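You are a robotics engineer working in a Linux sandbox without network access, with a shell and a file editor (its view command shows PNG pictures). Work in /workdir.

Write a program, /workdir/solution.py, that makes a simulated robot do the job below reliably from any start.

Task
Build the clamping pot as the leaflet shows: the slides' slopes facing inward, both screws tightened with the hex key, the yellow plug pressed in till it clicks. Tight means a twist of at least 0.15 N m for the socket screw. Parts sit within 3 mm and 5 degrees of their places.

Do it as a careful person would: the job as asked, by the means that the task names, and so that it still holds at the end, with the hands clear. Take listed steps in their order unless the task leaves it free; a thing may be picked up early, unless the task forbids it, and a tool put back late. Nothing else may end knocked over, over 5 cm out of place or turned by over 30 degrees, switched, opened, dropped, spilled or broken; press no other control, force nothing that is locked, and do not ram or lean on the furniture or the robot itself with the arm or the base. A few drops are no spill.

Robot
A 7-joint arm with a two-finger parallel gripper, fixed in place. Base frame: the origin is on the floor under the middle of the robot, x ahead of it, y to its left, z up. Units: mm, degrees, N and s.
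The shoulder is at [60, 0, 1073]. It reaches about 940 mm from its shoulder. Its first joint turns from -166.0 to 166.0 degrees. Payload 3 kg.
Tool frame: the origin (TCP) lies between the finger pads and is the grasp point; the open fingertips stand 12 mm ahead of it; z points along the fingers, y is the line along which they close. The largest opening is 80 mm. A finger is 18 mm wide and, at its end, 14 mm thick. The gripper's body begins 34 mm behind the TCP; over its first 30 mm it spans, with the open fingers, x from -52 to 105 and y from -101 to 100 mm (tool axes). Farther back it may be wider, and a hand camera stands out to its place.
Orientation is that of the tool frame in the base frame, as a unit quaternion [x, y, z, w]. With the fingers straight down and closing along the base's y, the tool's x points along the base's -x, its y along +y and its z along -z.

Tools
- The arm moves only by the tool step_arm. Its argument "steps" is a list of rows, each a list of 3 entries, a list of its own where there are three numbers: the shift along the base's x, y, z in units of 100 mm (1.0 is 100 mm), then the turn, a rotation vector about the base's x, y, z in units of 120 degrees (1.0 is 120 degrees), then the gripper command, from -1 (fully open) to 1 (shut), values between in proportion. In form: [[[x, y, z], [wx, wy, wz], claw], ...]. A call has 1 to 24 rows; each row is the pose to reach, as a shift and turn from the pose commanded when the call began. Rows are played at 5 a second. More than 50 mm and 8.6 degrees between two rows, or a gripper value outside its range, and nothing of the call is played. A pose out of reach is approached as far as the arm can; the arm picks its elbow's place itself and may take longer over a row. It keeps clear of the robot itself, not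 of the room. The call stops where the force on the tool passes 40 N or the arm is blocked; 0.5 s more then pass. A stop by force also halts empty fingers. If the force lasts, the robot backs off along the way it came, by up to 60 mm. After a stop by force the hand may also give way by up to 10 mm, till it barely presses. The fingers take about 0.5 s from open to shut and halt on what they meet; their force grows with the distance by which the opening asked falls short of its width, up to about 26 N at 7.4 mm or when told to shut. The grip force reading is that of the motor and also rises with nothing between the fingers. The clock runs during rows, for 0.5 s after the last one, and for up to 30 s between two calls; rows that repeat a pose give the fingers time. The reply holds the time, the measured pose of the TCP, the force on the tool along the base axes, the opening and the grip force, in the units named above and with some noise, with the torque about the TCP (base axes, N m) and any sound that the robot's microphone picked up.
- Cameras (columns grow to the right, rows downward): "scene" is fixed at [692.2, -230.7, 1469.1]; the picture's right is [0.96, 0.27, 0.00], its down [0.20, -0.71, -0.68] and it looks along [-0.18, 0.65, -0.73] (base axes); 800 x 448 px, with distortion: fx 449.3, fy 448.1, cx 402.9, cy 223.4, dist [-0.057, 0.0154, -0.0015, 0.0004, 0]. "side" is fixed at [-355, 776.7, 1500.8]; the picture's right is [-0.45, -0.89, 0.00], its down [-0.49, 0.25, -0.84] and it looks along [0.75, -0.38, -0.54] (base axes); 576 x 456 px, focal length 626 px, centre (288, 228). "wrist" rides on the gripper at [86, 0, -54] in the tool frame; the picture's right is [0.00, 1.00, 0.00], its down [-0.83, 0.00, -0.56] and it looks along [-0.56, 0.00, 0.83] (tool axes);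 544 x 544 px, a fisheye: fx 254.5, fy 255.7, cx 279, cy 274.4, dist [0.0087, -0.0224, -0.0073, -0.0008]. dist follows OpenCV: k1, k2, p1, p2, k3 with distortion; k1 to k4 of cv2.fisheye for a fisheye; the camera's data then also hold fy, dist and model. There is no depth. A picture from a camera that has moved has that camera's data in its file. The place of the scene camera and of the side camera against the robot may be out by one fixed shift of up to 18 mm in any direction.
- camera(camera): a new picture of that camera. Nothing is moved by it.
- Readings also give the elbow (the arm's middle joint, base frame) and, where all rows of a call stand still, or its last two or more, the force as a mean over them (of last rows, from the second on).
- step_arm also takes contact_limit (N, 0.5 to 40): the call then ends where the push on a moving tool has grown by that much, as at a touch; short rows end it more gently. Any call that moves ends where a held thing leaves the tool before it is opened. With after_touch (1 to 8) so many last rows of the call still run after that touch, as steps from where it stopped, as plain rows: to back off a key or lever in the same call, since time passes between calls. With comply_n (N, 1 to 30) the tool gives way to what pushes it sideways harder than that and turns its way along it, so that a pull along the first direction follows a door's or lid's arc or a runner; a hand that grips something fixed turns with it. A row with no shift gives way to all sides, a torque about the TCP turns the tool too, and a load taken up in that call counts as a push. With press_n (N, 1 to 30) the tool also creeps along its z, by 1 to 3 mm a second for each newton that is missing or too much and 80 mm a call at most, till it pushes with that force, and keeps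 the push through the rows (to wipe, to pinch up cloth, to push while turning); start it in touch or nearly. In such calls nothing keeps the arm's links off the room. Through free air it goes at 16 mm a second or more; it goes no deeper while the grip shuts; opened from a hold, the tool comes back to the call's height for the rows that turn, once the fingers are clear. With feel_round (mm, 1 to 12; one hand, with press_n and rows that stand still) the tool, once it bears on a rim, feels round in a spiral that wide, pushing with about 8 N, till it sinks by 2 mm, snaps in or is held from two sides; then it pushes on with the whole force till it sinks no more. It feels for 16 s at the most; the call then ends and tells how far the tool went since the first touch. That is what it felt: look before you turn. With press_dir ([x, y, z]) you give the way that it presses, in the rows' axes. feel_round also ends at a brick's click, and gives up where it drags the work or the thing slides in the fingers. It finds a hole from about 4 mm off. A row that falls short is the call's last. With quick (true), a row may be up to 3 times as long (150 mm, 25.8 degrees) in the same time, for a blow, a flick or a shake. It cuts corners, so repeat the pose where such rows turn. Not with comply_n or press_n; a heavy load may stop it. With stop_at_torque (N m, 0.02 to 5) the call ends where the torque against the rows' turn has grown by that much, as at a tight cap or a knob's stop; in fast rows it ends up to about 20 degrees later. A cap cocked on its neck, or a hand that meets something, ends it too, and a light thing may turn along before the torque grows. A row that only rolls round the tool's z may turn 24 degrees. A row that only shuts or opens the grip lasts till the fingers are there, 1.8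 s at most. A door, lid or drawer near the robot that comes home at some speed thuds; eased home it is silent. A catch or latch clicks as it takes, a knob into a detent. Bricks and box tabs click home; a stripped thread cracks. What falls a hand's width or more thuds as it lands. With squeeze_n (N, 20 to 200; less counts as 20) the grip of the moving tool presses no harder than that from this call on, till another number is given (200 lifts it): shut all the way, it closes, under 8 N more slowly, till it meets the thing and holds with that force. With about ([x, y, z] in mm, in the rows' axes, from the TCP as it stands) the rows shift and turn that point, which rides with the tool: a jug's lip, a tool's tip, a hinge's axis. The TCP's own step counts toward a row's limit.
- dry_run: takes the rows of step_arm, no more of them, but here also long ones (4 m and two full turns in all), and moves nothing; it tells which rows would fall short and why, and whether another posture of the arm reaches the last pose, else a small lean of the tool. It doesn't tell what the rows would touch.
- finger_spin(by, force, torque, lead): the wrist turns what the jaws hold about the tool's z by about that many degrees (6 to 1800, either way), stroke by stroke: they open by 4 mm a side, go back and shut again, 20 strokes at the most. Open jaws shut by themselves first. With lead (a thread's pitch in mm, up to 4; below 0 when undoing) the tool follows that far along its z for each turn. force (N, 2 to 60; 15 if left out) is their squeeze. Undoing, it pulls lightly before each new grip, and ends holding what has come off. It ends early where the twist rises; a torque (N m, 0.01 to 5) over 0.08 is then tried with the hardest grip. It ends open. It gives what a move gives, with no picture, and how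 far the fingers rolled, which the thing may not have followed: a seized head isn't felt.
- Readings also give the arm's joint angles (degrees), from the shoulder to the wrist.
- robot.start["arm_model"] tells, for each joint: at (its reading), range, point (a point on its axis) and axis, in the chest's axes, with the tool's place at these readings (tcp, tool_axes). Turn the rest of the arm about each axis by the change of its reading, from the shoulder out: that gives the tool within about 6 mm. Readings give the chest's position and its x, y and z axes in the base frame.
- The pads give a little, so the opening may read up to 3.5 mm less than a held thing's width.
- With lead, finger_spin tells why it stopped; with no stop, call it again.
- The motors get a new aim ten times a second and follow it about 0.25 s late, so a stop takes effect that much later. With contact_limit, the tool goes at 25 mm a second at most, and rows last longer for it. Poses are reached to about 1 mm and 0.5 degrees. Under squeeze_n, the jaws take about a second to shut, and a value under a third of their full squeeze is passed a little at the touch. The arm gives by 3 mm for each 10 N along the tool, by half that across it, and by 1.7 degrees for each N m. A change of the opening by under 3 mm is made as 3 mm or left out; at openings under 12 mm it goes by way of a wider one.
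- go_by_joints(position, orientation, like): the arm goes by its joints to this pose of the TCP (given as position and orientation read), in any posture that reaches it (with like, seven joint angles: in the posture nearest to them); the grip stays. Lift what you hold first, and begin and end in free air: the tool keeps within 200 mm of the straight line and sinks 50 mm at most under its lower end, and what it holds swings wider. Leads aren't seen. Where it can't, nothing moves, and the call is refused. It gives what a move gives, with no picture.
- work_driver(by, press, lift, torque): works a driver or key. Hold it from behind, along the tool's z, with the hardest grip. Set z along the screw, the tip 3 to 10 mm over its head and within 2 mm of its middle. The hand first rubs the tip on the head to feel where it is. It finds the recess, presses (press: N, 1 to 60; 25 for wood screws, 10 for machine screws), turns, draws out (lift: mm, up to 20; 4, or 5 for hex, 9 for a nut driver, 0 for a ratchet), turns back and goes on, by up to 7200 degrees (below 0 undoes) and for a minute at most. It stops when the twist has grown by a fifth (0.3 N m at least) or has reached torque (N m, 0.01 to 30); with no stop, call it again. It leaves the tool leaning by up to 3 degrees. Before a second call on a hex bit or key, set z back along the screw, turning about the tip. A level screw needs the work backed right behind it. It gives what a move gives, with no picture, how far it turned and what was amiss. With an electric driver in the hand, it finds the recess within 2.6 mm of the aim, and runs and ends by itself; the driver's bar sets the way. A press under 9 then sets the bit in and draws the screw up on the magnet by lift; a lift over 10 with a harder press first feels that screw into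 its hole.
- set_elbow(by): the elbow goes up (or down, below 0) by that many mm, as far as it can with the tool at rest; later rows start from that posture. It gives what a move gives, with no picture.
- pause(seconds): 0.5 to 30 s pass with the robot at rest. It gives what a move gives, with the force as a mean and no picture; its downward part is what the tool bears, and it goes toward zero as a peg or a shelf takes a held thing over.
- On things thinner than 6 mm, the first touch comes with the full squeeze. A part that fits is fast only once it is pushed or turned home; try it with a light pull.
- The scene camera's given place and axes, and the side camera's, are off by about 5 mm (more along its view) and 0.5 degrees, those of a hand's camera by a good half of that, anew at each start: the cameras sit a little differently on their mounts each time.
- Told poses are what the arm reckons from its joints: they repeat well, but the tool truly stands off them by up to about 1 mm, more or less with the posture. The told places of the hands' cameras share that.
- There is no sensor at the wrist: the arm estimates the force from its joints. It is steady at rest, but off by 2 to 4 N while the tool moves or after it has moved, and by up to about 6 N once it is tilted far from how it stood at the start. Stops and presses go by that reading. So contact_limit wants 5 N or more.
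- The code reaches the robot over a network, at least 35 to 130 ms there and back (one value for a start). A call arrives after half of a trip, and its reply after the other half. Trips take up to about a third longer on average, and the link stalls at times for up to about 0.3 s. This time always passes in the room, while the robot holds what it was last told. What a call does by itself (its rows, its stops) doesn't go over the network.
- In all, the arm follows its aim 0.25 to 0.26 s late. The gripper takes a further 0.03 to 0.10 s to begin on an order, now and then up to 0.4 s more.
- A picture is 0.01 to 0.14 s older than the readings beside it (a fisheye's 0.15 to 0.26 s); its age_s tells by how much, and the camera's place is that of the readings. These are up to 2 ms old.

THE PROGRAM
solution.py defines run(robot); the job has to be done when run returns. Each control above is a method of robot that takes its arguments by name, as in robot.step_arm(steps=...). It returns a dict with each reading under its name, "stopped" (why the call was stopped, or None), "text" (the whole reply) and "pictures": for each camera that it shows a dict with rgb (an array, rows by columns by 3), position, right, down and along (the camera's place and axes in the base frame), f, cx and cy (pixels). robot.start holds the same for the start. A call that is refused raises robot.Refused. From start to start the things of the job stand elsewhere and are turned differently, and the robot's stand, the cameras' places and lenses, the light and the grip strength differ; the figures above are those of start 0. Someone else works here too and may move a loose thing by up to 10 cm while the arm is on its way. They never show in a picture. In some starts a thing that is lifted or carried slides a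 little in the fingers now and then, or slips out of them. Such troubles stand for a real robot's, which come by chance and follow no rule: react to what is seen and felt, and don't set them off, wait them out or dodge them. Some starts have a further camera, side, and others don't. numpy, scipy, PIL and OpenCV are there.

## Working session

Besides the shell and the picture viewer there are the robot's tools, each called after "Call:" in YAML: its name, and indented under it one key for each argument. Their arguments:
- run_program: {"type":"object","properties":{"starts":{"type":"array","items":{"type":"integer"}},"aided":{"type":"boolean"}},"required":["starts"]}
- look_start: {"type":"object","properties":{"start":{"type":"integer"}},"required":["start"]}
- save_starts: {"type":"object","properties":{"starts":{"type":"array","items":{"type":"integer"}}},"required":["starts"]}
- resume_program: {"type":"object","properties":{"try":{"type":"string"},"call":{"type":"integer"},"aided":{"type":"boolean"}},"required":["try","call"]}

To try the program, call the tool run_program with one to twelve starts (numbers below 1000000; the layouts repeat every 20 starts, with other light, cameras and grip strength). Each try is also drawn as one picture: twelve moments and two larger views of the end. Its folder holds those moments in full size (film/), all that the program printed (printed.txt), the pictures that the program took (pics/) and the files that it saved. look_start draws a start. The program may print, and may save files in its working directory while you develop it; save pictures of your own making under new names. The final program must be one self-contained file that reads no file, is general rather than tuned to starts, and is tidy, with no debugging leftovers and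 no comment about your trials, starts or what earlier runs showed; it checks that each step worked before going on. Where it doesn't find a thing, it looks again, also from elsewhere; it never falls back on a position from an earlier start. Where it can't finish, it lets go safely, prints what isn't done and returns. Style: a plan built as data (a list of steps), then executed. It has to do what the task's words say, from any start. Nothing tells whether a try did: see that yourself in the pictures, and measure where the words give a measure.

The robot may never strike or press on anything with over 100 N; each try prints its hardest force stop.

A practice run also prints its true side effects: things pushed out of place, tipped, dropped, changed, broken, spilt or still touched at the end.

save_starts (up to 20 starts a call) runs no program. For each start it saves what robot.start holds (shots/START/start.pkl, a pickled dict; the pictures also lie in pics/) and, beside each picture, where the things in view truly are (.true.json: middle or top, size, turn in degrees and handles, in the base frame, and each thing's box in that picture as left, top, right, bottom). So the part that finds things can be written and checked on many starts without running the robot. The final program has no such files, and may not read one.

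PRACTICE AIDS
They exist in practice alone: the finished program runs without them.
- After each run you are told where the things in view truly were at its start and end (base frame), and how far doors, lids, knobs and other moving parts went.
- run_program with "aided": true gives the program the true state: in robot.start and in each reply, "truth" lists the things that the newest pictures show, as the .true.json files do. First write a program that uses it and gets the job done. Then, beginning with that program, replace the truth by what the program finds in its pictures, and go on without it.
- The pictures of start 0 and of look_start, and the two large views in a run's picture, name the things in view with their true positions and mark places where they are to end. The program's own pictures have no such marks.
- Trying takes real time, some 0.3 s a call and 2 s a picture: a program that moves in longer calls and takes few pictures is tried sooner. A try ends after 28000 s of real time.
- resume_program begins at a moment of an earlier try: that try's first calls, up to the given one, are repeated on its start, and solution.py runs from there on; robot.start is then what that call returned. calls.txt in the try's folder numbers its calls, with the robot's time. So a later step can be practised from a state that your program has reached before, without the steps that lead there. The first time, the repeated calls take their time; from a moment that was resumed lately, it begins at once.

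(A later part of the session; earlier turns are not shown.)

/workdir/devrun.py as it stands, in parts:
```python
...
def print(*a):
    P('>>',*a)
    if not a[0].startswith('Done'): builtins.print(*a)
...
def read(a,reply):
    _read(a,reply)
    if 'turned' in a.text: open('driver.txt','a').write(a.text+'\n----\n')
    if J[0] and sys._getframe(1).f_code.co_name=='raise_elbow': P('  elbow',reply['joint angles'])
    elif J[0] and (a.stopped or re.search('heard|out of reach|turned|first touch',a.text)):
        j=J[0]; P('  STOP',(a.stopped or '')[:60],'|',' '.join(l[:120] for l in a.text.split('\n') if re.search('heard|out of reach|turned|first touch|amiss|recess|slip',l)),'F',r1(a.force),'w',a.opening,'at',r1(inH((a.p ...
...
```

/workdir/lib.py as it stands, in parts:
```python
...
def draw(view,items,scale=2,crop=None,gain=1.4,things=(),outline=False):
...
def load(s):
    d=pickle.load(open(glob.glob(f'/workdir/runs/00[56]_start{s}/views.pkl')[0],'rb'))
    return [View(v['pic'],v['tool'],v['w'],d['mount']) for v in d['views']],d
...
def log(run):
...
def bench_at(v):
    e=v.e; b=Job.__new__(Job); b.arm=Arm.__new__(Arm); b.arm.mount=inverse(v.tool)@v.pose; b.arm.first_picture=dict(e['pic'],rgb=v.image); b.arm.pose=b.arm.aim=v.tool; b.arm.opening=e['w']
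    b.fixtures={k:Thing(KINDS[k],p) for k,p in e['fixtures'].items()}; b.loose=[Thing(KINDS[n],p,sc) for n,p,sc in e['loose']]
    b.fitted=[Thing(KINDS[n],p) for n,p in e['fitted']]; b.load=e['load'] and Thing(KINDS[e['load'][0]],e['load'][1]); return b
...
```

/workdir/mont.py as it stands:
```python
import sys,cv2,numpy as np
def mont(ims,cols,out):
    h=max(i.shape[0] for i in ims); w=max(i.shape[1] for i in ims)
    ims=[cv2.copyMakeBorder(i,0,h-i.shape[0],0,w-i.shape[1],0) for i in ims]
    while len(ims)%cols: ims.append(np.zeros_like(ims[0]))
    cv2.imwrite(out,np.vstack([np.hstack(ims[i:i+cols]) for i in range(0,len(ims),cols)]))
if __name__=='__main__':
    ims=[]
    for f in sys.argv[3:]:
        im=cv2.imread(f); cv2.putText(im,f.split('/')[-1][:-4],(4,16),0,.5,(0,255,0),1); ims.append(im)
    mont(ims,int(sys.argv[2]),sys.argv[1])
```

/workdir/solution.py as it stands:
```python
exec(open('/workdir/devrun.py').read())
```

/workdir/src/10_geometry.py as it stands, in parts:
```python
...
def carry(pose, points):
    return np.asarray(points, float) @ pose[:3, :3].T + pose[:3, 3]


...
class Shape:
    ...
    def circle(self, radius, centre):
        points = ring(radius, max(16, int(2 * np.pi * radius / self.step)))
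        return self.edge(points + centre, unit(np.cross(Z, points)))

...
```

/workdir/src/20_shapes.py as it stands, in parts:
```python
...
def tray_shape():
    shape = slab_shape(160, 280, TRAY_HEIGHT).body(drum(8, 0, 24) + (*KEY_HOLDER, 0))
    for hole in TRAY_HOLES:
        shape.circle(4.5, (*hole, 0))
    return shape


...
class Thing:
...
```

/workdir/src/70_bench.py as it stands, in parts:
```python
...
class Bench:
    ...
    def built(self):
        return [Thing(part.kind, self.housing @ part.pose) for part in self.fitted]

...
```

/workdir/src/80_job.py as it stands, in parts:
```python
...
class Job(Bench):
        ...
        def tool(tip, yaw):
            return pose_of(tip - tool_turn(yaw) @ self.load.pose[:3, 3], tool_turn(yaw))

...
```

```bash
cd /workdir && cat src/80_job.py src/90_plan.py
```

```text
# ---------------------------------------------------------------- building the pot

@dataclass
class Fitting:
    """Where the parts of one kind go, and how they get there."""
    kind: Kind
    seats: list             # their poses in the housing's axes
    lead: list              # the offsets from the seat (outward, up) that they pass; at the last one they are let go
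    most_lean: float        # of the tool as it brings them
    slack: float            # how far short of each offset they may stop
    feel: float = 3.0       # how far round they are felt into their hole if they stop sooner


HEAD_TOP, TIGHT_TIP, PLUG_TOP = 32.0, 25.5, 43.5        # above the housing: a loose screw, the key in a tight one, the plug


def outward(seat):
    return level(heading(seat[:3, 3]))


def stands(part):
    return part.pose[2, 2] > 0.95


class Job(Bench):
    """The steps of the job."""

    def __init__(self, robot):
        super().__init__(robot)
        self.upset = False      # whether the hand has yet to be freed after a mishap
        self.taken = None       # the move by which the load was taken
        self.width = None       # the opening as the fingers closed on it
        self.tight = []
        self.key_turn, self.key_out = None, False
        self.clicked = False

    # ------------------------------------------------------------ taking and letting go

    def choose(self, kind, moves_of):
        """A part of that kind that is really there, and a move for it that the arm can make."""
        def urgency(part):
            return np.linalg.norm((part.middle - self.housing[:3, 3])[:2]) > 80, self.doubt(part), part.rest

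        for listed in sorted((thing for thing in self.loose if thing.kind is kind), key=urgency):
            self.loose.remove(listed)
            part = self.confirm(listed)
            if part.score < POSSIBLE:
                self.letdowns.append(listed)
                break
            self.loose.insert(0, part)
            moves = iter(moves_of(part))
            tried = list(itertools.islice(moves, 2 * self.doubt(part)))
            for move in itertools.chain(itertools.islice(moves, 12), tried):
                end = move.goal @ inverse(move.held)
                if self.arm.reaches(shifted(move.tool, move.way[-1]), move.tool, shifted(end, 40 * Z), end):
                    return part, move
            self.letdowns.append(part)
        self.known = False
        raise Mishap(f"no {kind.name} could be taken")

    def take(self, part, move):
        def fail(reason):
            self.letdowns.append(part)
            raise Mishap(f"{reason} the {part.kind.name}")

        arm = self.arm
        arm.grip(move.opening)
        self.travel(shifted(move.tool, move.way[-1]))
        seen = settle(part.kind, part.pose, [arm.look()], self.things(part), (0.7, 0.7, 0.1, 0.1, 0.1, 1))
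        if seen.score < 0.2 and not self.doubt(part):
            self.known = False
            fail("the camera lost sight of")
        tool = shifted(move.tool, (seen.middle - part.middle).clip(-1.5, 1.5) * (seen.score > POSSIBLE))
        way = [shifted(tool, shift) for shift in move.way]
        if not arm.creep(*way[-2::-1], tool):
            if np.linalg.norm(arm.pose[:3, 3] - tool[:3, 3]) > 2.5:
                arm.move(*(pose for pose in way if pose[2, 3] > arm.pose[2, 3]), step=15)
                fail("the fingers met something beside")
            arm.move(shifted(arm.pose, 0.6 * Z))
        arm.grip(0)
        if abs(arm.opening + 1 - move.width) > 2.5:
            self.known = arm.opening > 3
            arm.grip(move.opening)
            arm.move(*way, step=15)
            fail("the fingers did not close on")
        self.loose.remove(part)
        self.taken = replace(move, tool=tool, held=shifted(move.held, carry(inverse(arm.pose), tool[:3, 3]) * (1, 0, 1)))
        self.load, self.width, self.searches, arm.heard = Thing(part.kind, self.taken.held), arm.opening, 0, ""
        arm.move(*way, step=15)
        self.check_grip()

    def holding(self):
        return self.load is not None and self.arm.opening > self.width - 3 and "left the tool" not in self.arm.text

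    def check_grip(self):
        if not self.holding():
            raise Mishap(f"the {self.load.kind.name} slipped out")

    def lead_in(self, poses, slack, feel):
        """Creeps through the poses with the load, going on from wherever it touches. Returns whether it came to the last."""
        arm = self.arm
        arm.move(poses[0], step=8, settle=2)
        offset = (poses[0] - arm.pose)[:3, 3].clip(-1, 1) * (np.linalg.norm(arm.force) < 6)
        for pose in poses[1:]:
            self.check_grip()
            arm.creep(shifted(pose, offset))
            if feel and self.holding() and arm.pose[2, 3] > pose[2, 3] + slack:
                arm.play([arm.aim] * 4, press_n=9, feel_round=feel, press_dir=[0, 0, -1])
            self.check_grip()
            if arm.pose[2, 3] > pose[2, 3] + slack:
                return False
            if arm.stopped:
                offset = (arm.pose - pose)[:3, 3] * (1, 1, 0)
        return True

    def let_go(self):
        """Opens the fingers a little and draws them up. Returns the part as it was when they opened."""
        arm = self.arm
        part, self.load = Thing(self.load.kind, arm.pose @ self.load.pose), None
        arm.grip(self.width + 1 + RELEASE)
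        arm.move(shifted(arm.aim, 45 * Z), step=15)
        return part

    def put_back(self):
        """Returns the load to where it was taken."""
        move, is_key = self.taken, self.load.kind is KINDS["key"]
        self.travel(shifted(move.tool, move.way[-1]))
        if is_key:
            self.see_key(self.arm.look())
        tool = move.tool @ move.held @ inverse(self.load.pose)
        if not self.lead_in([shifted(tool, shift) for shift in (*move.way[::-1], 0.5 * Z)], 20 if is_key else 4, 5) and is_key:
            raise Mishap("the key did not go into its holder")
        part = self.let_go()
        self.loose.insert(0, part)
        self.key_out &= not (is_key and stands(part))

    def recover(self):
        """Gets the hand into the open, and puts back what it still holds."""
        arm, dropped = self.arm, self.load and not self.holding()
        arm.move(shifted(arm.aim, Z * max(10, BENCH_GUESS + 110 - arm.aim[2, 3])), step=15)
        if dropped or self.load and not self.holding():
            self.load, self.known = None, False
        if self.load:
            self.put_back()
            self.letdowns.append(self.loose[0])
        self.upset = False

    def withdraw(self):
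        """Leaves whatever is still in the fingers on what is under it, and lifts the hand clear."""
        arm = self.arm
        if self.holding():
            arm.creep(shifted(arm.aim, Z * (BENCH_GUESS - arm.aim[2, 3])))
            self.let_go()
        arm.move(shifted(arm.aim, Z * max(0, BENCH_GUESS + 250 - arm.aim[2, 3])))

    # ------------------------------------------------------------ fitting parts

    def see_pot(self, view):
        """The housing's pose as the view shows it, which takes out the error of the arm's present posture."""
        shape = COVER if self.count(KINDS["cover"]) else HOUSING
        hiders = [thing for thing in self.built() if thing.shape is not COVER] + [Thing(self.load.kind, view.tool @ self.load.pose)]
        for spread, windows in (((1, 1, 0.5, 0.1, 0.1, 0.4), (3, 2, 1.5)), ((5, 5, 0.5, 0.1, 0.1, 3), (12, 8, 5, 3, 2, 1.5))):
            pose, agree = fit(shape, self.housing, [view], spread, windows, hiders)
            if agree > 0.35:
                if np.linalg.norm(change_between(self.housing, pose)) > 2:
                    self.fixtures["housing"].pose = pose
                return pose
        self.known = False
        raise Mishap("the pot is not where it stood")

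    def bring(self, fitting, seats):
        """Brings a part into one of the seats and returns that seat, or puts it down where it can be held better."""
        kind, drop = fitting.kind, fitting.lead[-1][1] * Z

        def moves_of(part):
            planner = Planner(self.things(part))
            goals = [shifted(self.housing @ seat, drop) for seat in seats]
            return planner.choices(part, goals, fitting.most_lean, planner.free_places(self.housing))

        def path(housing):
            return [housing @ shifted(seat, away * outward(seat) + up * Z) @ inverse(self.load.pose) for away, up in fitting.lead]

        part, move = self.choose(kind, moves_of)
        self.take(part, move)
        if move.settled is not None:
            tool = move.goal @ inverse(self.load.pose)
            self.travel(shifted(tool, 25 * Z))
            self.lead_in([shifted(tool, 12 * Z), tool], np.inf, 0)
            self.let_go()
            self.loose.insert(0, Thing(kind, move.settled))
            return None
        seat = inverse(self.housing) @ shifted(move.goal, -drop)
        self.travel(shifted(path(self.housing)[0], 8 * Z))
        self.check_grip()
        view = self.arm.look()
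        if kind is KINDS["key"]:
            self.see_key(view)
        if not self.lead_in(path(self.housing if kind is KINDS["key"] else self.see_pot(view)), fitting.slack, fitting.feel):
            raise Mishap(f"the {kind.name} did not go in")
        self.let_go()
        return seat

    def fit_part(self, fitting):
        """Fits one part, and looks whether it is in its seat."""
        kind = fitting.kind
        seats = [seat for seat in fitting.seats if not any(alike(Thing(kind, seat), part, 5, 180) for part in self.fitted if part.kind is kind)]
        if (seat := self.bring(fitting, seats)) is None:
            return
        meant, self.known = Thing(kind, self.housing @ seat), False
        views = self.look_closely(meant)
        seen = examine(settle(kind, meant.pose, views, self.things(), (1.5, 1.5, 1.5, 4, 4, 4)), views, self.things())
        self.known = seen.score > 0.15
        if not self.known or not alike(seen, meant, 2.8, 8):
            self.loose.insert(0, seen)
            raise Mishap(f"the {kind.name} is not in its seat")
        self.fitted.append(Thing(kind, seat))

    # ------------------------------------------------------------ the key and the plug

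    def take_key(self):
        """Takes the key by its handle, from straight above. A key that lies is only stood in its holder."""
        def moves_of(key):
            tools = [pose_of(carry(key.pose, KEY_GRIP * Z), tool_turn(heading(key.pose[:, 0]) + flip)) for flip in (0, 180)]
            held = pose_of(KEY_GRIP * Z, DOWN)
            return [Move(tool, [(KEY_DEPTH + 20) * Z], 40, 18.5, held, tool @ held) for tool in sorted(tools, key=strain) if stands(key)]

        kind, self.key_out = KINDS["key"], True
        if any(thing.kind is kind and not stands(thing) for thing in self.loose):
            seats = [inverse(self.housing) @ self.fixtures["tray"].pose @ nest for nest in kind.nests[::4]]
            seat = self.bring(KEY_IN, seats)
            self.loose += [] if seat is None else [Thing(kind, self.housing @ seat)]
            return
        self.take(*self.choose(kind, moves_of))
        if self.key_turn is None:
            self.key_turn = self.taken.tool[:3, :3]
        self.taken.tool = pose_of(self.taken.tool[:3, 3], self.key_turn)

    def see_key(self, view):
        """Finds by its black tip how far the key has swung in the fingers, and returns that angle."""
        def match(swung):
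            pose = view.tool @ pose_of(rotation=turn(Y * swung)) @ self.taken.held
            points, pixels, _, normals = outline(view, KEY_TIP, pose, (), True)
            steps = sample(view.mask("black"), pixels - 1.5 * normals) - sample(view.mask("black"), pixels + 1.5 * normals)
            end, *sides = (steps[abs(points[:, 2] - height) < half] for height, half in ((0, 1), (5, 3), (13, 5)))
            return end.sum() / max(6, len(end)) * min(ramp(side.sum() / max(6, len(side)), 0.05, 0.25) for side in sides)

        swung = max(np.arange(-12, 12.1, 0.2), key=match)
        swung *= match(swung) > 0.15
        self.load = Thing(self.load.kind, pose_of(rotation=turn(Y * swung)) @ self.taken.held)
        return swung

    def set_key(self, hole):
        """Brings the key's tip a little over a screw's head. It is checked first, with bare cover behind it."""
        def tool(tip, yaw):
            return pose_of(tip - tool_turn(yaw) @ self.load.pose[:3, 3], tool_turn(yaw))

        yaw = heading(self.housing[:3, 3] - SHOULDER) + 45
        square = yaw + wrap(heading(self.housing[:, 0]) - yaw, 90)
        self.travel(tool(self.housing[:3, 3] + 26 * level(square) + (COVER_DISC + 35) * Z, square))
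        self.check_grip()
        view = self.arm.look()
        if abs(self.see_key(view)) > 1.8:
            raise Mishap("the key has swung in the fingers")
        above = tool(carry(self.see_pot(view), (*hole, HEAD_TOP + 6)), yaw)
        self.arm.move(shifted(above, 10 * Z), above, step=6, settle=2)
        self.check_grip()

    def tighten(self):
        """Tightens one screw, once the key is in the hand."""
        if not self.load:
            return self.take_key()
        arm, hole, misses = self.arm, SCREW_HOLES[len(self.tight)], 0
        for _ in range(8):
            self.set_key(hole)
            arm.read(arm.robot.work_driver(by=3600, press=10, lift=5, torque=0.6))
            arm.lose_aim()
            tip, why = carry(inverse(self.housing) @ arm.pose, self.load.pose[:3, 3])[2], arm.stopped or ""
            self.check_grip()
            arm.move(shifted(arm.aim, Z * max(4, HEAD_TOP + 10 - tip)), step=5)
            if ("twist" in why or "torque" in why) and tip < TIGHT_TIP:
                return self.tight.append(hole)
            misses = misses + 1 if why else 0
            if misses == 3:
                break
        raise Mishap("the key did not get the screw tight")

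    def return_key(self):
        if self.load:
            self.put_back()
        else:
            self.take_key()

    def press_plug(self):
        arm, centre = self.arm, self.housing[:3, 3]
        tool = pose_of(centre + Z * (PLUG_TOP + 12), tool_turn(heading(centre - SHOULDER)))
        arm.grip(16)
        self.travel(shifted(tool, 12 * Z))
        arm.creep(shifted(tool, Z))
        for force in (24, 30):
            arm.play([arm.aim] * 12, press_n=force)
            self.clicked = "snap" in arm.heard or "click" in arm.heard
            if self.clicked:
                break
        arm.move(shifted(arm.aim, 30 * Z), step=10, settle=2)
        if not self.clicked:
            raise Mishap("the plug did not click")


# ---------------------------------------------------------------- the plan

CHANNELS = [upright((0, 0, 0), yaw) for yaw in range(0, 360, 90)]
BUSH_IN = Fitting(KINDS["bush"], [pose_of((0, 0, -12.5))], [(0, 20), (0, 0.5)], 45, slack=4)
SLIDES_IN = Fitting(KINDS["slide"], [channel @ pose_of((25.9, 0, 0.5)) for channel in CHANNELS],
                    [(5, 14), (5, 2), (0, 2), (0, 0.7)], 15, slack=2.5)
SPRINGS_IN = Fitting(KINDS["spring"], [channel @ pose_of((47.9, 0, 0.5), turn(90 * Y)) for channel in CHANNELS],
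                     [(6, 20), (6, 9), (-2, 9), (-2, 2.7)], 15, slack=2.5, feel=0)
PINS_IN = Fitting(KINDS["pin"], [pose_of((*hole, -11.5)) for hole in DOWEL_HOLES], [(0, 19), (0, 0.5)], 55, slack=4)
COVER_ON = Fitting(KINDS["cover"], [np.eye(4)], [(0, 26), (0, 0.3)], 25, slack=4)
SCREWS_IN = Fitting(KINDS["screw"], [pose_of((*hole, -1)) for hole in SCREW_HOLES], [(0, 26), (0, 4)], 55, slack=5)
PLUG_IN = Fitting(KINDS["plug"], [pose_of((0, 0, 25.8))], [(0, 14), (0, 1.5)], 45, slack=2.5)
KEY_IN = Fitting(KINDS["key"], [], [(0, KEY_DEPTH + 10), (0, 18)], 55, slack=8, feel=5)


@dataclass(eq=False)
class Step:
    title: str
    action: Callable        # gets the step a bit further
    done: Callable
    tries: int              # how many actions it may take in all


def fitting_step(title, fitting):
    kind = fitting.kind
    return Step(title, lambda job: job.fit_part(fitting), lambda job: job.count(kind) == kind.count, 10 + 5 * kind.count)


PLAN = [
    Step("free the hand", Job.recover, lambda job: not job.upset, 40),
    Step("find the parts", Job.survey, lambda job: job.known, 25),
    fitting_step("put the bush into the bore", BUSH_IN),
    fitting_step("put the slides into the channels, slopes inward", SLIDES_IN),
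    fitting_step("put the springs behind the slides", SPRINGS_IN),
    fitting_step("put the pins into the green holes", PINS_IN),
    fitting_step("put the cover on the pins", COVER_ON),
    fitting_step("put the screws into their holes", SCREWS_IN),
    Step("tighten both screws with the hex key", Job.tighten, lambda job: len(job.tight) == len(SCREW_HOLES), 24),
    Step("put the key back", Job.return_key, lambda job: not job.key_out, 12),
    fitting_step("put the plug into the cover", PLUG_IN),
    Step("press the plug in till it clicks", Job.press_plug, lambda job: job.clicked, 3),
]


def run(robot):
    """Always works on the first step that is not done, so that a mishap leads back to the steps that put it right."""
    job, tries = Job(robot), collections.Counter()
    while to_do := [step for step in PLAN if not step.done(job)]:
        step = to_do[0]
        tries[step] += 1
        try:
            if tries[step] > step.tries:
                raise Trouble("it did not work after many tries")
            step.action(job)
            if step.done(job):
                print(f"Done: {step.title}.")
        except (Mishap, robot.Refused) as mishap:
            print(f"Mishap: {mishap}.")
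            job.upset = True
        except Trouble as trouble:
            print(f"Stopped: {trouble}. Not done: {'; '.join(step.title for step in to_do)}.")
            with contextlib.suppress(Mishap, robot.Refused):
                job.recover()
            break
    job.withdraw()
```

```bash
cd /workdir && cat devrun.py lib.py ed.py build.sh
```

```text
# dev wrapper: logs key numbers to dev.txt and view data to log.pkl; solution.py = exec of this file
exec(open('/workdir/lib.py').read())
import traceback,builtins
LOG=[]; _run=run; T0=time.time(); J=[None]; OUT=open('dev.txt','w'); TR=[]; NC=[0]
def P(*a): builtins.print(f'[{J[0].arm.reply["t"]:.0f} c{NC[0]} #{len(LOG)}]',*a,flush=True,file=OUT)
def print(*a):
    P('>>',*a)
    if not a[0].startswith('Done'): builtins.print(*a)
def r1(x): return np.round(x,1).tolist()
def tru(t):
    c=[x for x in TR if t.kind.name in x['name']]
    return min(c,key=lambda x:np.linalg.norm(x['centre']-t.middle)) if c else None
def _look(a):
    r=a.robot.camera(camera='wrist'); p=r['pictures']['wrist']; j=J[0]
    fr=sys._getframe(1); names=[]
    while fr and len(names)<6:
        if fr.f_code.co_name!='g': names.append(fr.f_code.co_name)
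        fr=fr.f_back
    TR[:]=r.get('truth') or []
    if j.load and TR:
        t=Thing(j.load.kind,a.pose@j.load.pose); x=tru(t)
        if x: P('  held',t.kind.name,'true-believed(tool)',r1((np.array(x['centre'])-t.middle)@a.pose[:3,:3]),'tilt',x['tilt'],'%.0f'%angle_between(t.pose[:3,2],Z),'w',a.opening)
    LOG.append(dict(truth=list(TR),pic={k:v for k,v in p.items() if k!='rgb'},tool=a.pose,w=a.opening,tag='/'.join(names),call=NC[0],load=j.load and (j.load.kind.name,j.load.pose),
        fixtures={k:t.pose for k,t in j.fixtures.items()},loose=[(t.kind.name,t.pose,t.score) for t in j.loose],fitted=[(t.kind.name,t.pose) for t in j.fitted]))
    return View(p,a.pose,a.opening,a.mount)
Arm.look=_look
def wrap_(cls,name,after):
    f=getattr(cls,name)
    def g(self,*a,**k):
        r=f(self,*a,**k); after(self,r,*a); return r
    setattr(cls,name,g)
    for s in PLAN:
        if s.action is f: s.action=g
_init=Bench.__init__
def init(self,robot): _init(self,robot); J[0]=self
Bench.__init__=init
def inH(p): return carry(inverse(J[0].housing),p)
def tl(p): return '%.0f/%.0f'%(np.degrees(np.arcsin(p[2,0])),np.degrees(np.arcsin(p[2,1])))
wrap_(Bench,'survey',lambda j,r:P('survey',len(j.fixtures),' '.join(f'{t.kind.name[:3]}{t.rest}:{t.score*100:.0f}' for t in j.loose)))
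wrap_(Bench,'confirm',lambda j,r,p:P('confirm',p.kind.name,r1(p.middle),r.rest,'%.2f'%r.score,r1(r.middle-p.middle),'lean %.0f'%angle_between(r.pose[:3,2],Z),tru(r) and r1(tru(r)['centre']-r.middle)))
wrap_(Job,'choose',lambda j,r,*a:P('move',tl(r[1].tool),'->',tl(r[1].goal@inverse(r[1].held)),'w',r[1].width,r1(r[1].opening),'cost %.1f'%r[1].cost,'stage' if r[1].settled is not None else '', 'ways',len(r[1].way)))
wrap_(Job,'take',lambda j,r,p,m:P('took w',j.width,j.arm.opening,r1(j.load.pose[:3,3]-m.held[:3,3])))
wrap_(Job,'see_key',lambda j,r,v:P('  key swing',r1(r)))
wrap_(Job,'put_back',lambda j,r:P('put back'))
_settle=settle
def settle(kind,pose,views,things,spread=FLAT):
    r=_settle(kind,pose,views,things,spread); n=sys._getframe(1).f_code.co_name
    if n in('take','fit_part'):
        c=change_between(pose,r.pose); c[:3]=r.middle-carry(pose,kind.middle); R=J[0].arm.pose[:3,:3] if n=='take' else J[0].housing[:3,:3]
        P('  ',n,kind.name,'%.2f'%r.score,r1(c[:3]@R),np.round(c[3:]@R).tolist(),n!='take' and tru(r) and ('true',r1((tru(r)['centre']-carry(pose,kind.middle))@R),tru(r)['tilt']))
    return r
_examine=examine
def examine(part,views,things):
    r=_examine(part,views,things)
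    if r is not part: P('   examine: other pose %.2f>%.2f'%(r.score,part.score),r1(r.middle-part.middle),'lean %.0f'%angle_between(r.pose[:3,2],Z))
    return r
_fit=fit
def fit(shape,pose,views,*a,**k):
    r=_fit(shape,pose,views,*a,**k); n=sys._getframe(1).f_code.co_name
    if n=='see_pot': P('  ',n,'%.2f'%r[1],r1(change_between(pose,r[0])))
    return r
_read=Arm.read
def read(a,reply):
    _read(a,reply)
    if 'turned' in a.text: open('driver.txt','a').write(a.text+'\n----\n')
    if J[0] and sys._getframe(1).f_code.co_name=='raise_elbow': P('  elbow',reply['joint angles'])
    elif J[0] and (a.stopped or re.search('heard|out of reach|turned|first touch',a.text)):
        j=J[0]; P('  STOP',(a.stopped or '')[:60],'|',' '.join(l[:120] for l in a.text.split('\n') if re.search('heard|out of reach|turned|first touch|amiss|recess|slip',l)),'F',r1(a.force),'w',a.opening,'at',r1(inH((a.pose@j.load.pose if j.load else a.pose)[:3,3])) if j.fixtures else '')
Arm.read=read
_let=Job.let_go
def let_go(j):
    p=j.arm.pose@j.load.pose; P('let go at',r1(inH(p[:3,3])),'F',r1(j.arm.force),'w',j.arm.opening); return _let(j)
Job.let_go=let_go
class Counted:
    def __init__(s,r): s.r=r; s.start=r.start; s.Refused=r.Refused
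    def __getattr__(s,n):
        f=getattr(s.r,n)
        def call(**k): NC[0]+=1; return f(**k)
        return call
def run(robot):
    try: _run(Counted(robot))
    except BaseException: P(traceback.format_exc()); raise
    finally:
        P('END cpu %.0f wall %.0f'%(time.process_time(),time.time()-T0))
        pickle.dump(dict(views=LOG,mount=J[0].arm.mount),open('log.pkl','wb'))
import re,copy,glob,pickle,json,sys,time
for _f in sorted(glob.glob('/workdir/src/*.py')): exec(compile(open(_f).read(),_f,'exec'))
np.set_printoptions(precision=2,suppress=True,linewidth=200)
sys.path.insert(0,'/workdir')
from mont import mont
def draw(view,items,scale=2,crop=None,gain=1.4,things=(),outline=False):
    im=cv2.resize(np.clip(view.image[...,::-1]*gain,0,255).astype(np.uint8),None,fx=scale,fy=scale,interpolation=cv2.INTER_CUBIC)
    for shape,pose in items:
        P,_=shape.edges_from(carry(inverse(pose),view.eye),outline)
        P=carry(pose,P)
        P=P[view.shows(P,things)]
        for u in (view.project(P)+.5)*scale-.5: cv2.circle(im,(int(round(u[0])),int(round(u[1]))),1 if scale>1.2 else 0,(255,0,255),-1)
    if crop is not None:
        c=(view.project(np.array(crop[0],float))*scale).astype(int); r=int(crop[1]*scale)
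        im=cv2.copyMakeBorder(im,r,r,r,r,0)[max(c[1],0):c[1]+2*r,max(c[0],0):c[0]+2*r]
    return np.ascontiguousarray(im)
TRUTHS={int(k):v for k,v in json.load(open('/workdir/truths.json')).items()}
def true(s,name): return [t for t in TRUTHS[s%20] if name in t['name']]
def load(s):
    d=pickle.load(open(glob.glob(f'/workdir/runs/00[56]_start{s}/views.pkl')[0],'rb'))
    return [View(v['pic'],v['tool'],v['w'],d['mount']) for v in d['views']],d
def runviews(run):
    d=pickle.load(open(glob.glob(f'/workdir/runs/{run}*/views.pkl')[0],'rb'))
    V=[View(v['pic'],v['tool'],v['w'],d['mount']) for v in d['views']]
    for v,e in zip(V,d['views']): v.tag=e['tag']
    return V,d
def tcpcrop(v,size=320,r=95,items=(),z=8): return cv2.resize(draw(v,items,scale=4,crop=(carry(v.tool,Z*z),r),gain=1.4),(size,size),interpolation=cv2.INTER_AREA)
def survey(s):
    d=pickle.load(open(glob.glob(f'/workdir/runs/01[56]_start{s%20+20}/views.pkl')[0],'rb'))
    V=[View(v['pic'],v['tool'],v['w'],d['mount']) for v in d['views']]
    return V,{k:Thing(KINDS[k],p) for k,p in d['fixtures'].items()}
def dataset(run):
    d=pickle.load(open(glob.glob(f'/workdir/runs/{run}/views.pkl')[0],'rb'))
    V=[View(v['pic'],v['tool'],v['w'],d['mount']) for v in d['views']]
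    for v,e in zip(V,d['views']): v.tag=e['tag']
    b=Bench.__new__(Bench); b.arm=Arm.__new__(Arm); b.arm.mount=d['mount']; b.fitted=[]; b.load=None
    b.fixtures={k:Thing(KINDS[k],p) for k,p in d['fixtures'].items()}; b.views=[v for v in V[1:] if v.tag=='scan']
    b.loose=[Thing(KINDS[n],p,sc) for n,p,sc in d.get('loose',[])]
    return b,V
def log(run):
    d=pickle.load(open(glob.glob(f'/workdir/runs/{run}/log.pkl')[0],'rb')); files=sorted(glob.glob(f'/workdir/runs/{run}/pics/*_wrist.png'),key=lambda f:int(f.split('/')[-1].split('_')[0]))[1:]
    class L(list):
        def __getitem__(s,i):
            if isinstance(i,slice): return [s[k] for k in range(*i.indices(len(s)))]
            e=list.__getitem__(s,i)
            if 'view' not in e:
                p=dict(e['pic'],rgb=cv2.imdecode(e['pic']['jpg'],1) if 'jpg' in e['pic'] else cv2.imread(files[i])[...,::-1].copy()); v=View(p,e['tool'],e['w'],d['mount']); v.e=e; v.tag=e['tag']; e['view']=v
            return e['view']
    V=L(d['views']); V.raw=d['views']; return V
def bench_at(v):
    e=v.e; b=Job.__new__(Job); b.arm=Arm.__new__(Arm); b.arm.mount=inverse(v.tool)@v.pose; b.arm.first_picture=dict(e['pic'],rgb=v.image); b.arm.pose=b.arm.aim=v.tool; b.arm.opening=e['w']
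    b.fixtures={k:Thing(KINDS[k],p) for k,p in e['fixtures'].items()}; b.loose=[Thing(KINDS[n],p,sc) for n,p,sc in e['loose']]
    b.fitted=[Thing(KINDS[n],p) for n,p in e['fitted']]; b.load=e['load'] and Thing(KINDS[e['load'][0]],e['load'][1]); return b
def tr(v,name): return [(x['centre'],x['tilt'],x['yaw']) for x in v.e.get('truth',[]) if name in x['name']]
def sub(f,a,b,n=1):
    f=f if '.' in f else __import__('glob').glob(f'/workdir/src/{f}*')[0]
    s=open(f).read(); assert s.count(a)>=1,(f,a); open(f,'w').write(s.replace(a,b) if n==0 else s.replace(a,b,n))
def cut(f,a,b,new):
    f=f if '.' in f else __import__('glob').glob(f'/workdir/src/{f}*')[0]
    s=open(f).read(); i=s.index(a); j=s.index(b,i) if b else len(s); open(f,'w').write(s[:i]+new+s[j:])
#!/bin/sh
cat /workdir/src/*.py > /workdir/solution.py
```

```bash
cd /workdir && cat evalstock.py && cat > /tmp/t_tray.py <<'EOF'
exec(open('/workdir/lib.py').read())
ims=[]
for run in sorted(glob.glob('/workdir/runs/021_*')):
    V=log(run.split('/')[-1])
    for i,e in enumerate(V.raw):
        if e['tag'].startswith('put_back'):
            v=V[i]; b=bench_at(v); tray=b.fixtures['tray'].pose
            T=tray_shape().circle(8,(*KEY_HOLDER,24)).circle(4.2,(*KEY_HOLDER,24))
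            hid=b.loose+b.built()+[Thing(b.load.kind,v.tool@b.load.pose)]
            out=[]
            for sh in (TRAY,T):
                p,a=fit(sh,tray,[v],(1,1,.5,.1,.1,.4),(3,2,1.5),hid)
                out.append((round(a,2),(carry(p,(*KEY_HOLDER,24))-carry(tray,(*KEY_HOLDER,24))).round(1).tolist()))
            print(run[-7:],i,out,'tip-holder',(carry(v.tool@b.load.pose,(0,0,0))-carry(p,(*KEY_HOLDER,24))).round(1))
            ims.append(cv2.resize(draw(v,[(T,p)],scale=6,crop=(carry(p,(*KEY_HOLDER,24)),45),gain=1.3),(360,360),interpolation=cv2.INTER_AREA))
ims=ims[:8]
while len(ims)%4: ims.append(0*ims[0])
cv2.imwrite('/tmp/a.png',np.vstack([np.hstack(ims[k:k+4]) for k in range(0,len(ims),4)]))
EOF
python3 /tmp/t_tray.py
```

```text
exec(open('/workdir/lib.py').read())
from multiprocessing import Pool
cv2.setNumThreads(1)
names=sys.argv[2].split(',') if len(sys.argv)>2 else TALL_PARTS+SMALL_PARTS
def first_survey(run):
    if run.startswith('017'):
        b,V=dataset(run); return b.fixtures,b.views,b.loose
    V=log(run); n=next(i for i,e in enumerate(V.raw) if 'survey' not in e['tag'] and 'scan' not in e['tag'] and 'calibrate' not in e['tag'] and 'find_housing' not in e['tag'] or 'confirm' in e['tag'])
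    b=bench_at(V[n]); return b.fixtures,V[1:n],b.loose
def one(run):
    s=int(run.split('start')[1]); F,V,L=first_survey(run); lines=[]; t0=time.time()
    sup=[t for k,t in F.items() if k in('bench','housing','tray','mat')]; others=[t for t in F.values() if t not in sup]
    for t in L:
        if t.kind.name not in names: (sup if t.kind.name=='cover' else others).append(t)
    for n in names:
        k=KINDS[n]; f=detect(k,V,F['housing'].pose[:3,3],420,sup,others); T=true(s,n if n!='key' else 'hex')[:k.count]; out=[]; hit=set()
        for th in f[:k.count+2]:
            e=[np.linalg.norm(np.array(t['centre'])-th.middle) for t in T]; ok=not e or min(e)<8
            if e and ok: hit.add(np.argmin(e))
            out.append(f'{th.score*100:.0f}'+('' if ok else f'X{th.rest}'))
        lines.append(n[:3]+' '+' '.join(out)+' MISS'*(len(T)-len(hit))); (sup if n=='cover' else others).extend(f[:k.count])
    return f'{s} {len(V)}v {time.time()-t0:.0f}s '+' | '.join(lines)
if __name__=='__main__':
  runs=sorted(d.split('/')[-1] for p in sys.argv[1].split(',') for d in glob.glob(f'/workdir/runs/{p}*') if glob.glob(d+'/*.pkl'))
  with Pool(2) as p:
    for l in p.imap(one,runs): print(l,flush=True)
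start66 173 [(np.float64(0.86), [-0.1, -0.6, -0.1]), (np.float64(0.84), [-0.1, -0.6, -0.1])] tip-holder [ 0.2  1.2 20.3]
start68 158 [(np.float64(0.9), [-0.5, -0.4, 0.0]), (np.float64(0.85), [-0.4, -0.4, 0.0])] tip-holder [-3.7 -2.5 20.5]
start68 164 [(np.float64(0.88), [-0.6, -0.7, -0.1]), (np.float64(0.84), [-0.5, -0.6, -0.0])] tip-holder [ 1.   2.1 20.6]
start68 171 [(np.float64(0.91), [-0.1, -0.2, 0.1]), (np.float64(0.86), [-0.1, -0.2, 0.1])] tip-holder [ 1.2  0.9 21.3]
start69 163 [(np.float64(0.94), [-0.2, -0.5, -0.1]), (np.float64(0.92), [-0.3, -0.4, -0.1])] tip-holder [ 0.1 -1.1 19.8]
start71 293 [(np.float64(0.91), [0.0, -0.1, -0.1]), (np.float64(0.9), [0.1, 0.0, -0.0])] tip-holder [ 0.5  0.5 19.9]
start72 178 [(np.float64(0.94), [-0.3, 0.0, -0.1]), (np.float64(0.91), [-0.3, 0.1, -0.1])] tip-holder [-0.7 -0.9 21.3]
start73 186 [(np.float64(0.82), [-0.0, -0.4, 0.0]), (np.float64(0.79), [-0.1, -0.2, 0.1])] tip-holder [ 1.   0.8 19.8]
start74 208 [(np.float64(0.95), [-0.1, -0.0, -0.1]), (np.float64(0.92), [-0.0, 0.0, -0.0])] tip-holder [-1.6  1.6 20. ]
start74 222 [(np.float64(0.96), [-0.1, -0.3, -0.2]), (np.float64(0.93), [-0.1, -0.3, -0.2])] tip-holder [ 0.3 -0.7 19.7]
start75 209 [(np.float64(0.93), [-1.0, -0.7, -0.0]), (np.float64(0.9), [-1.0, -0.7, -0.0])] tip-holder [-1.8 -1.1 20.7]
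```

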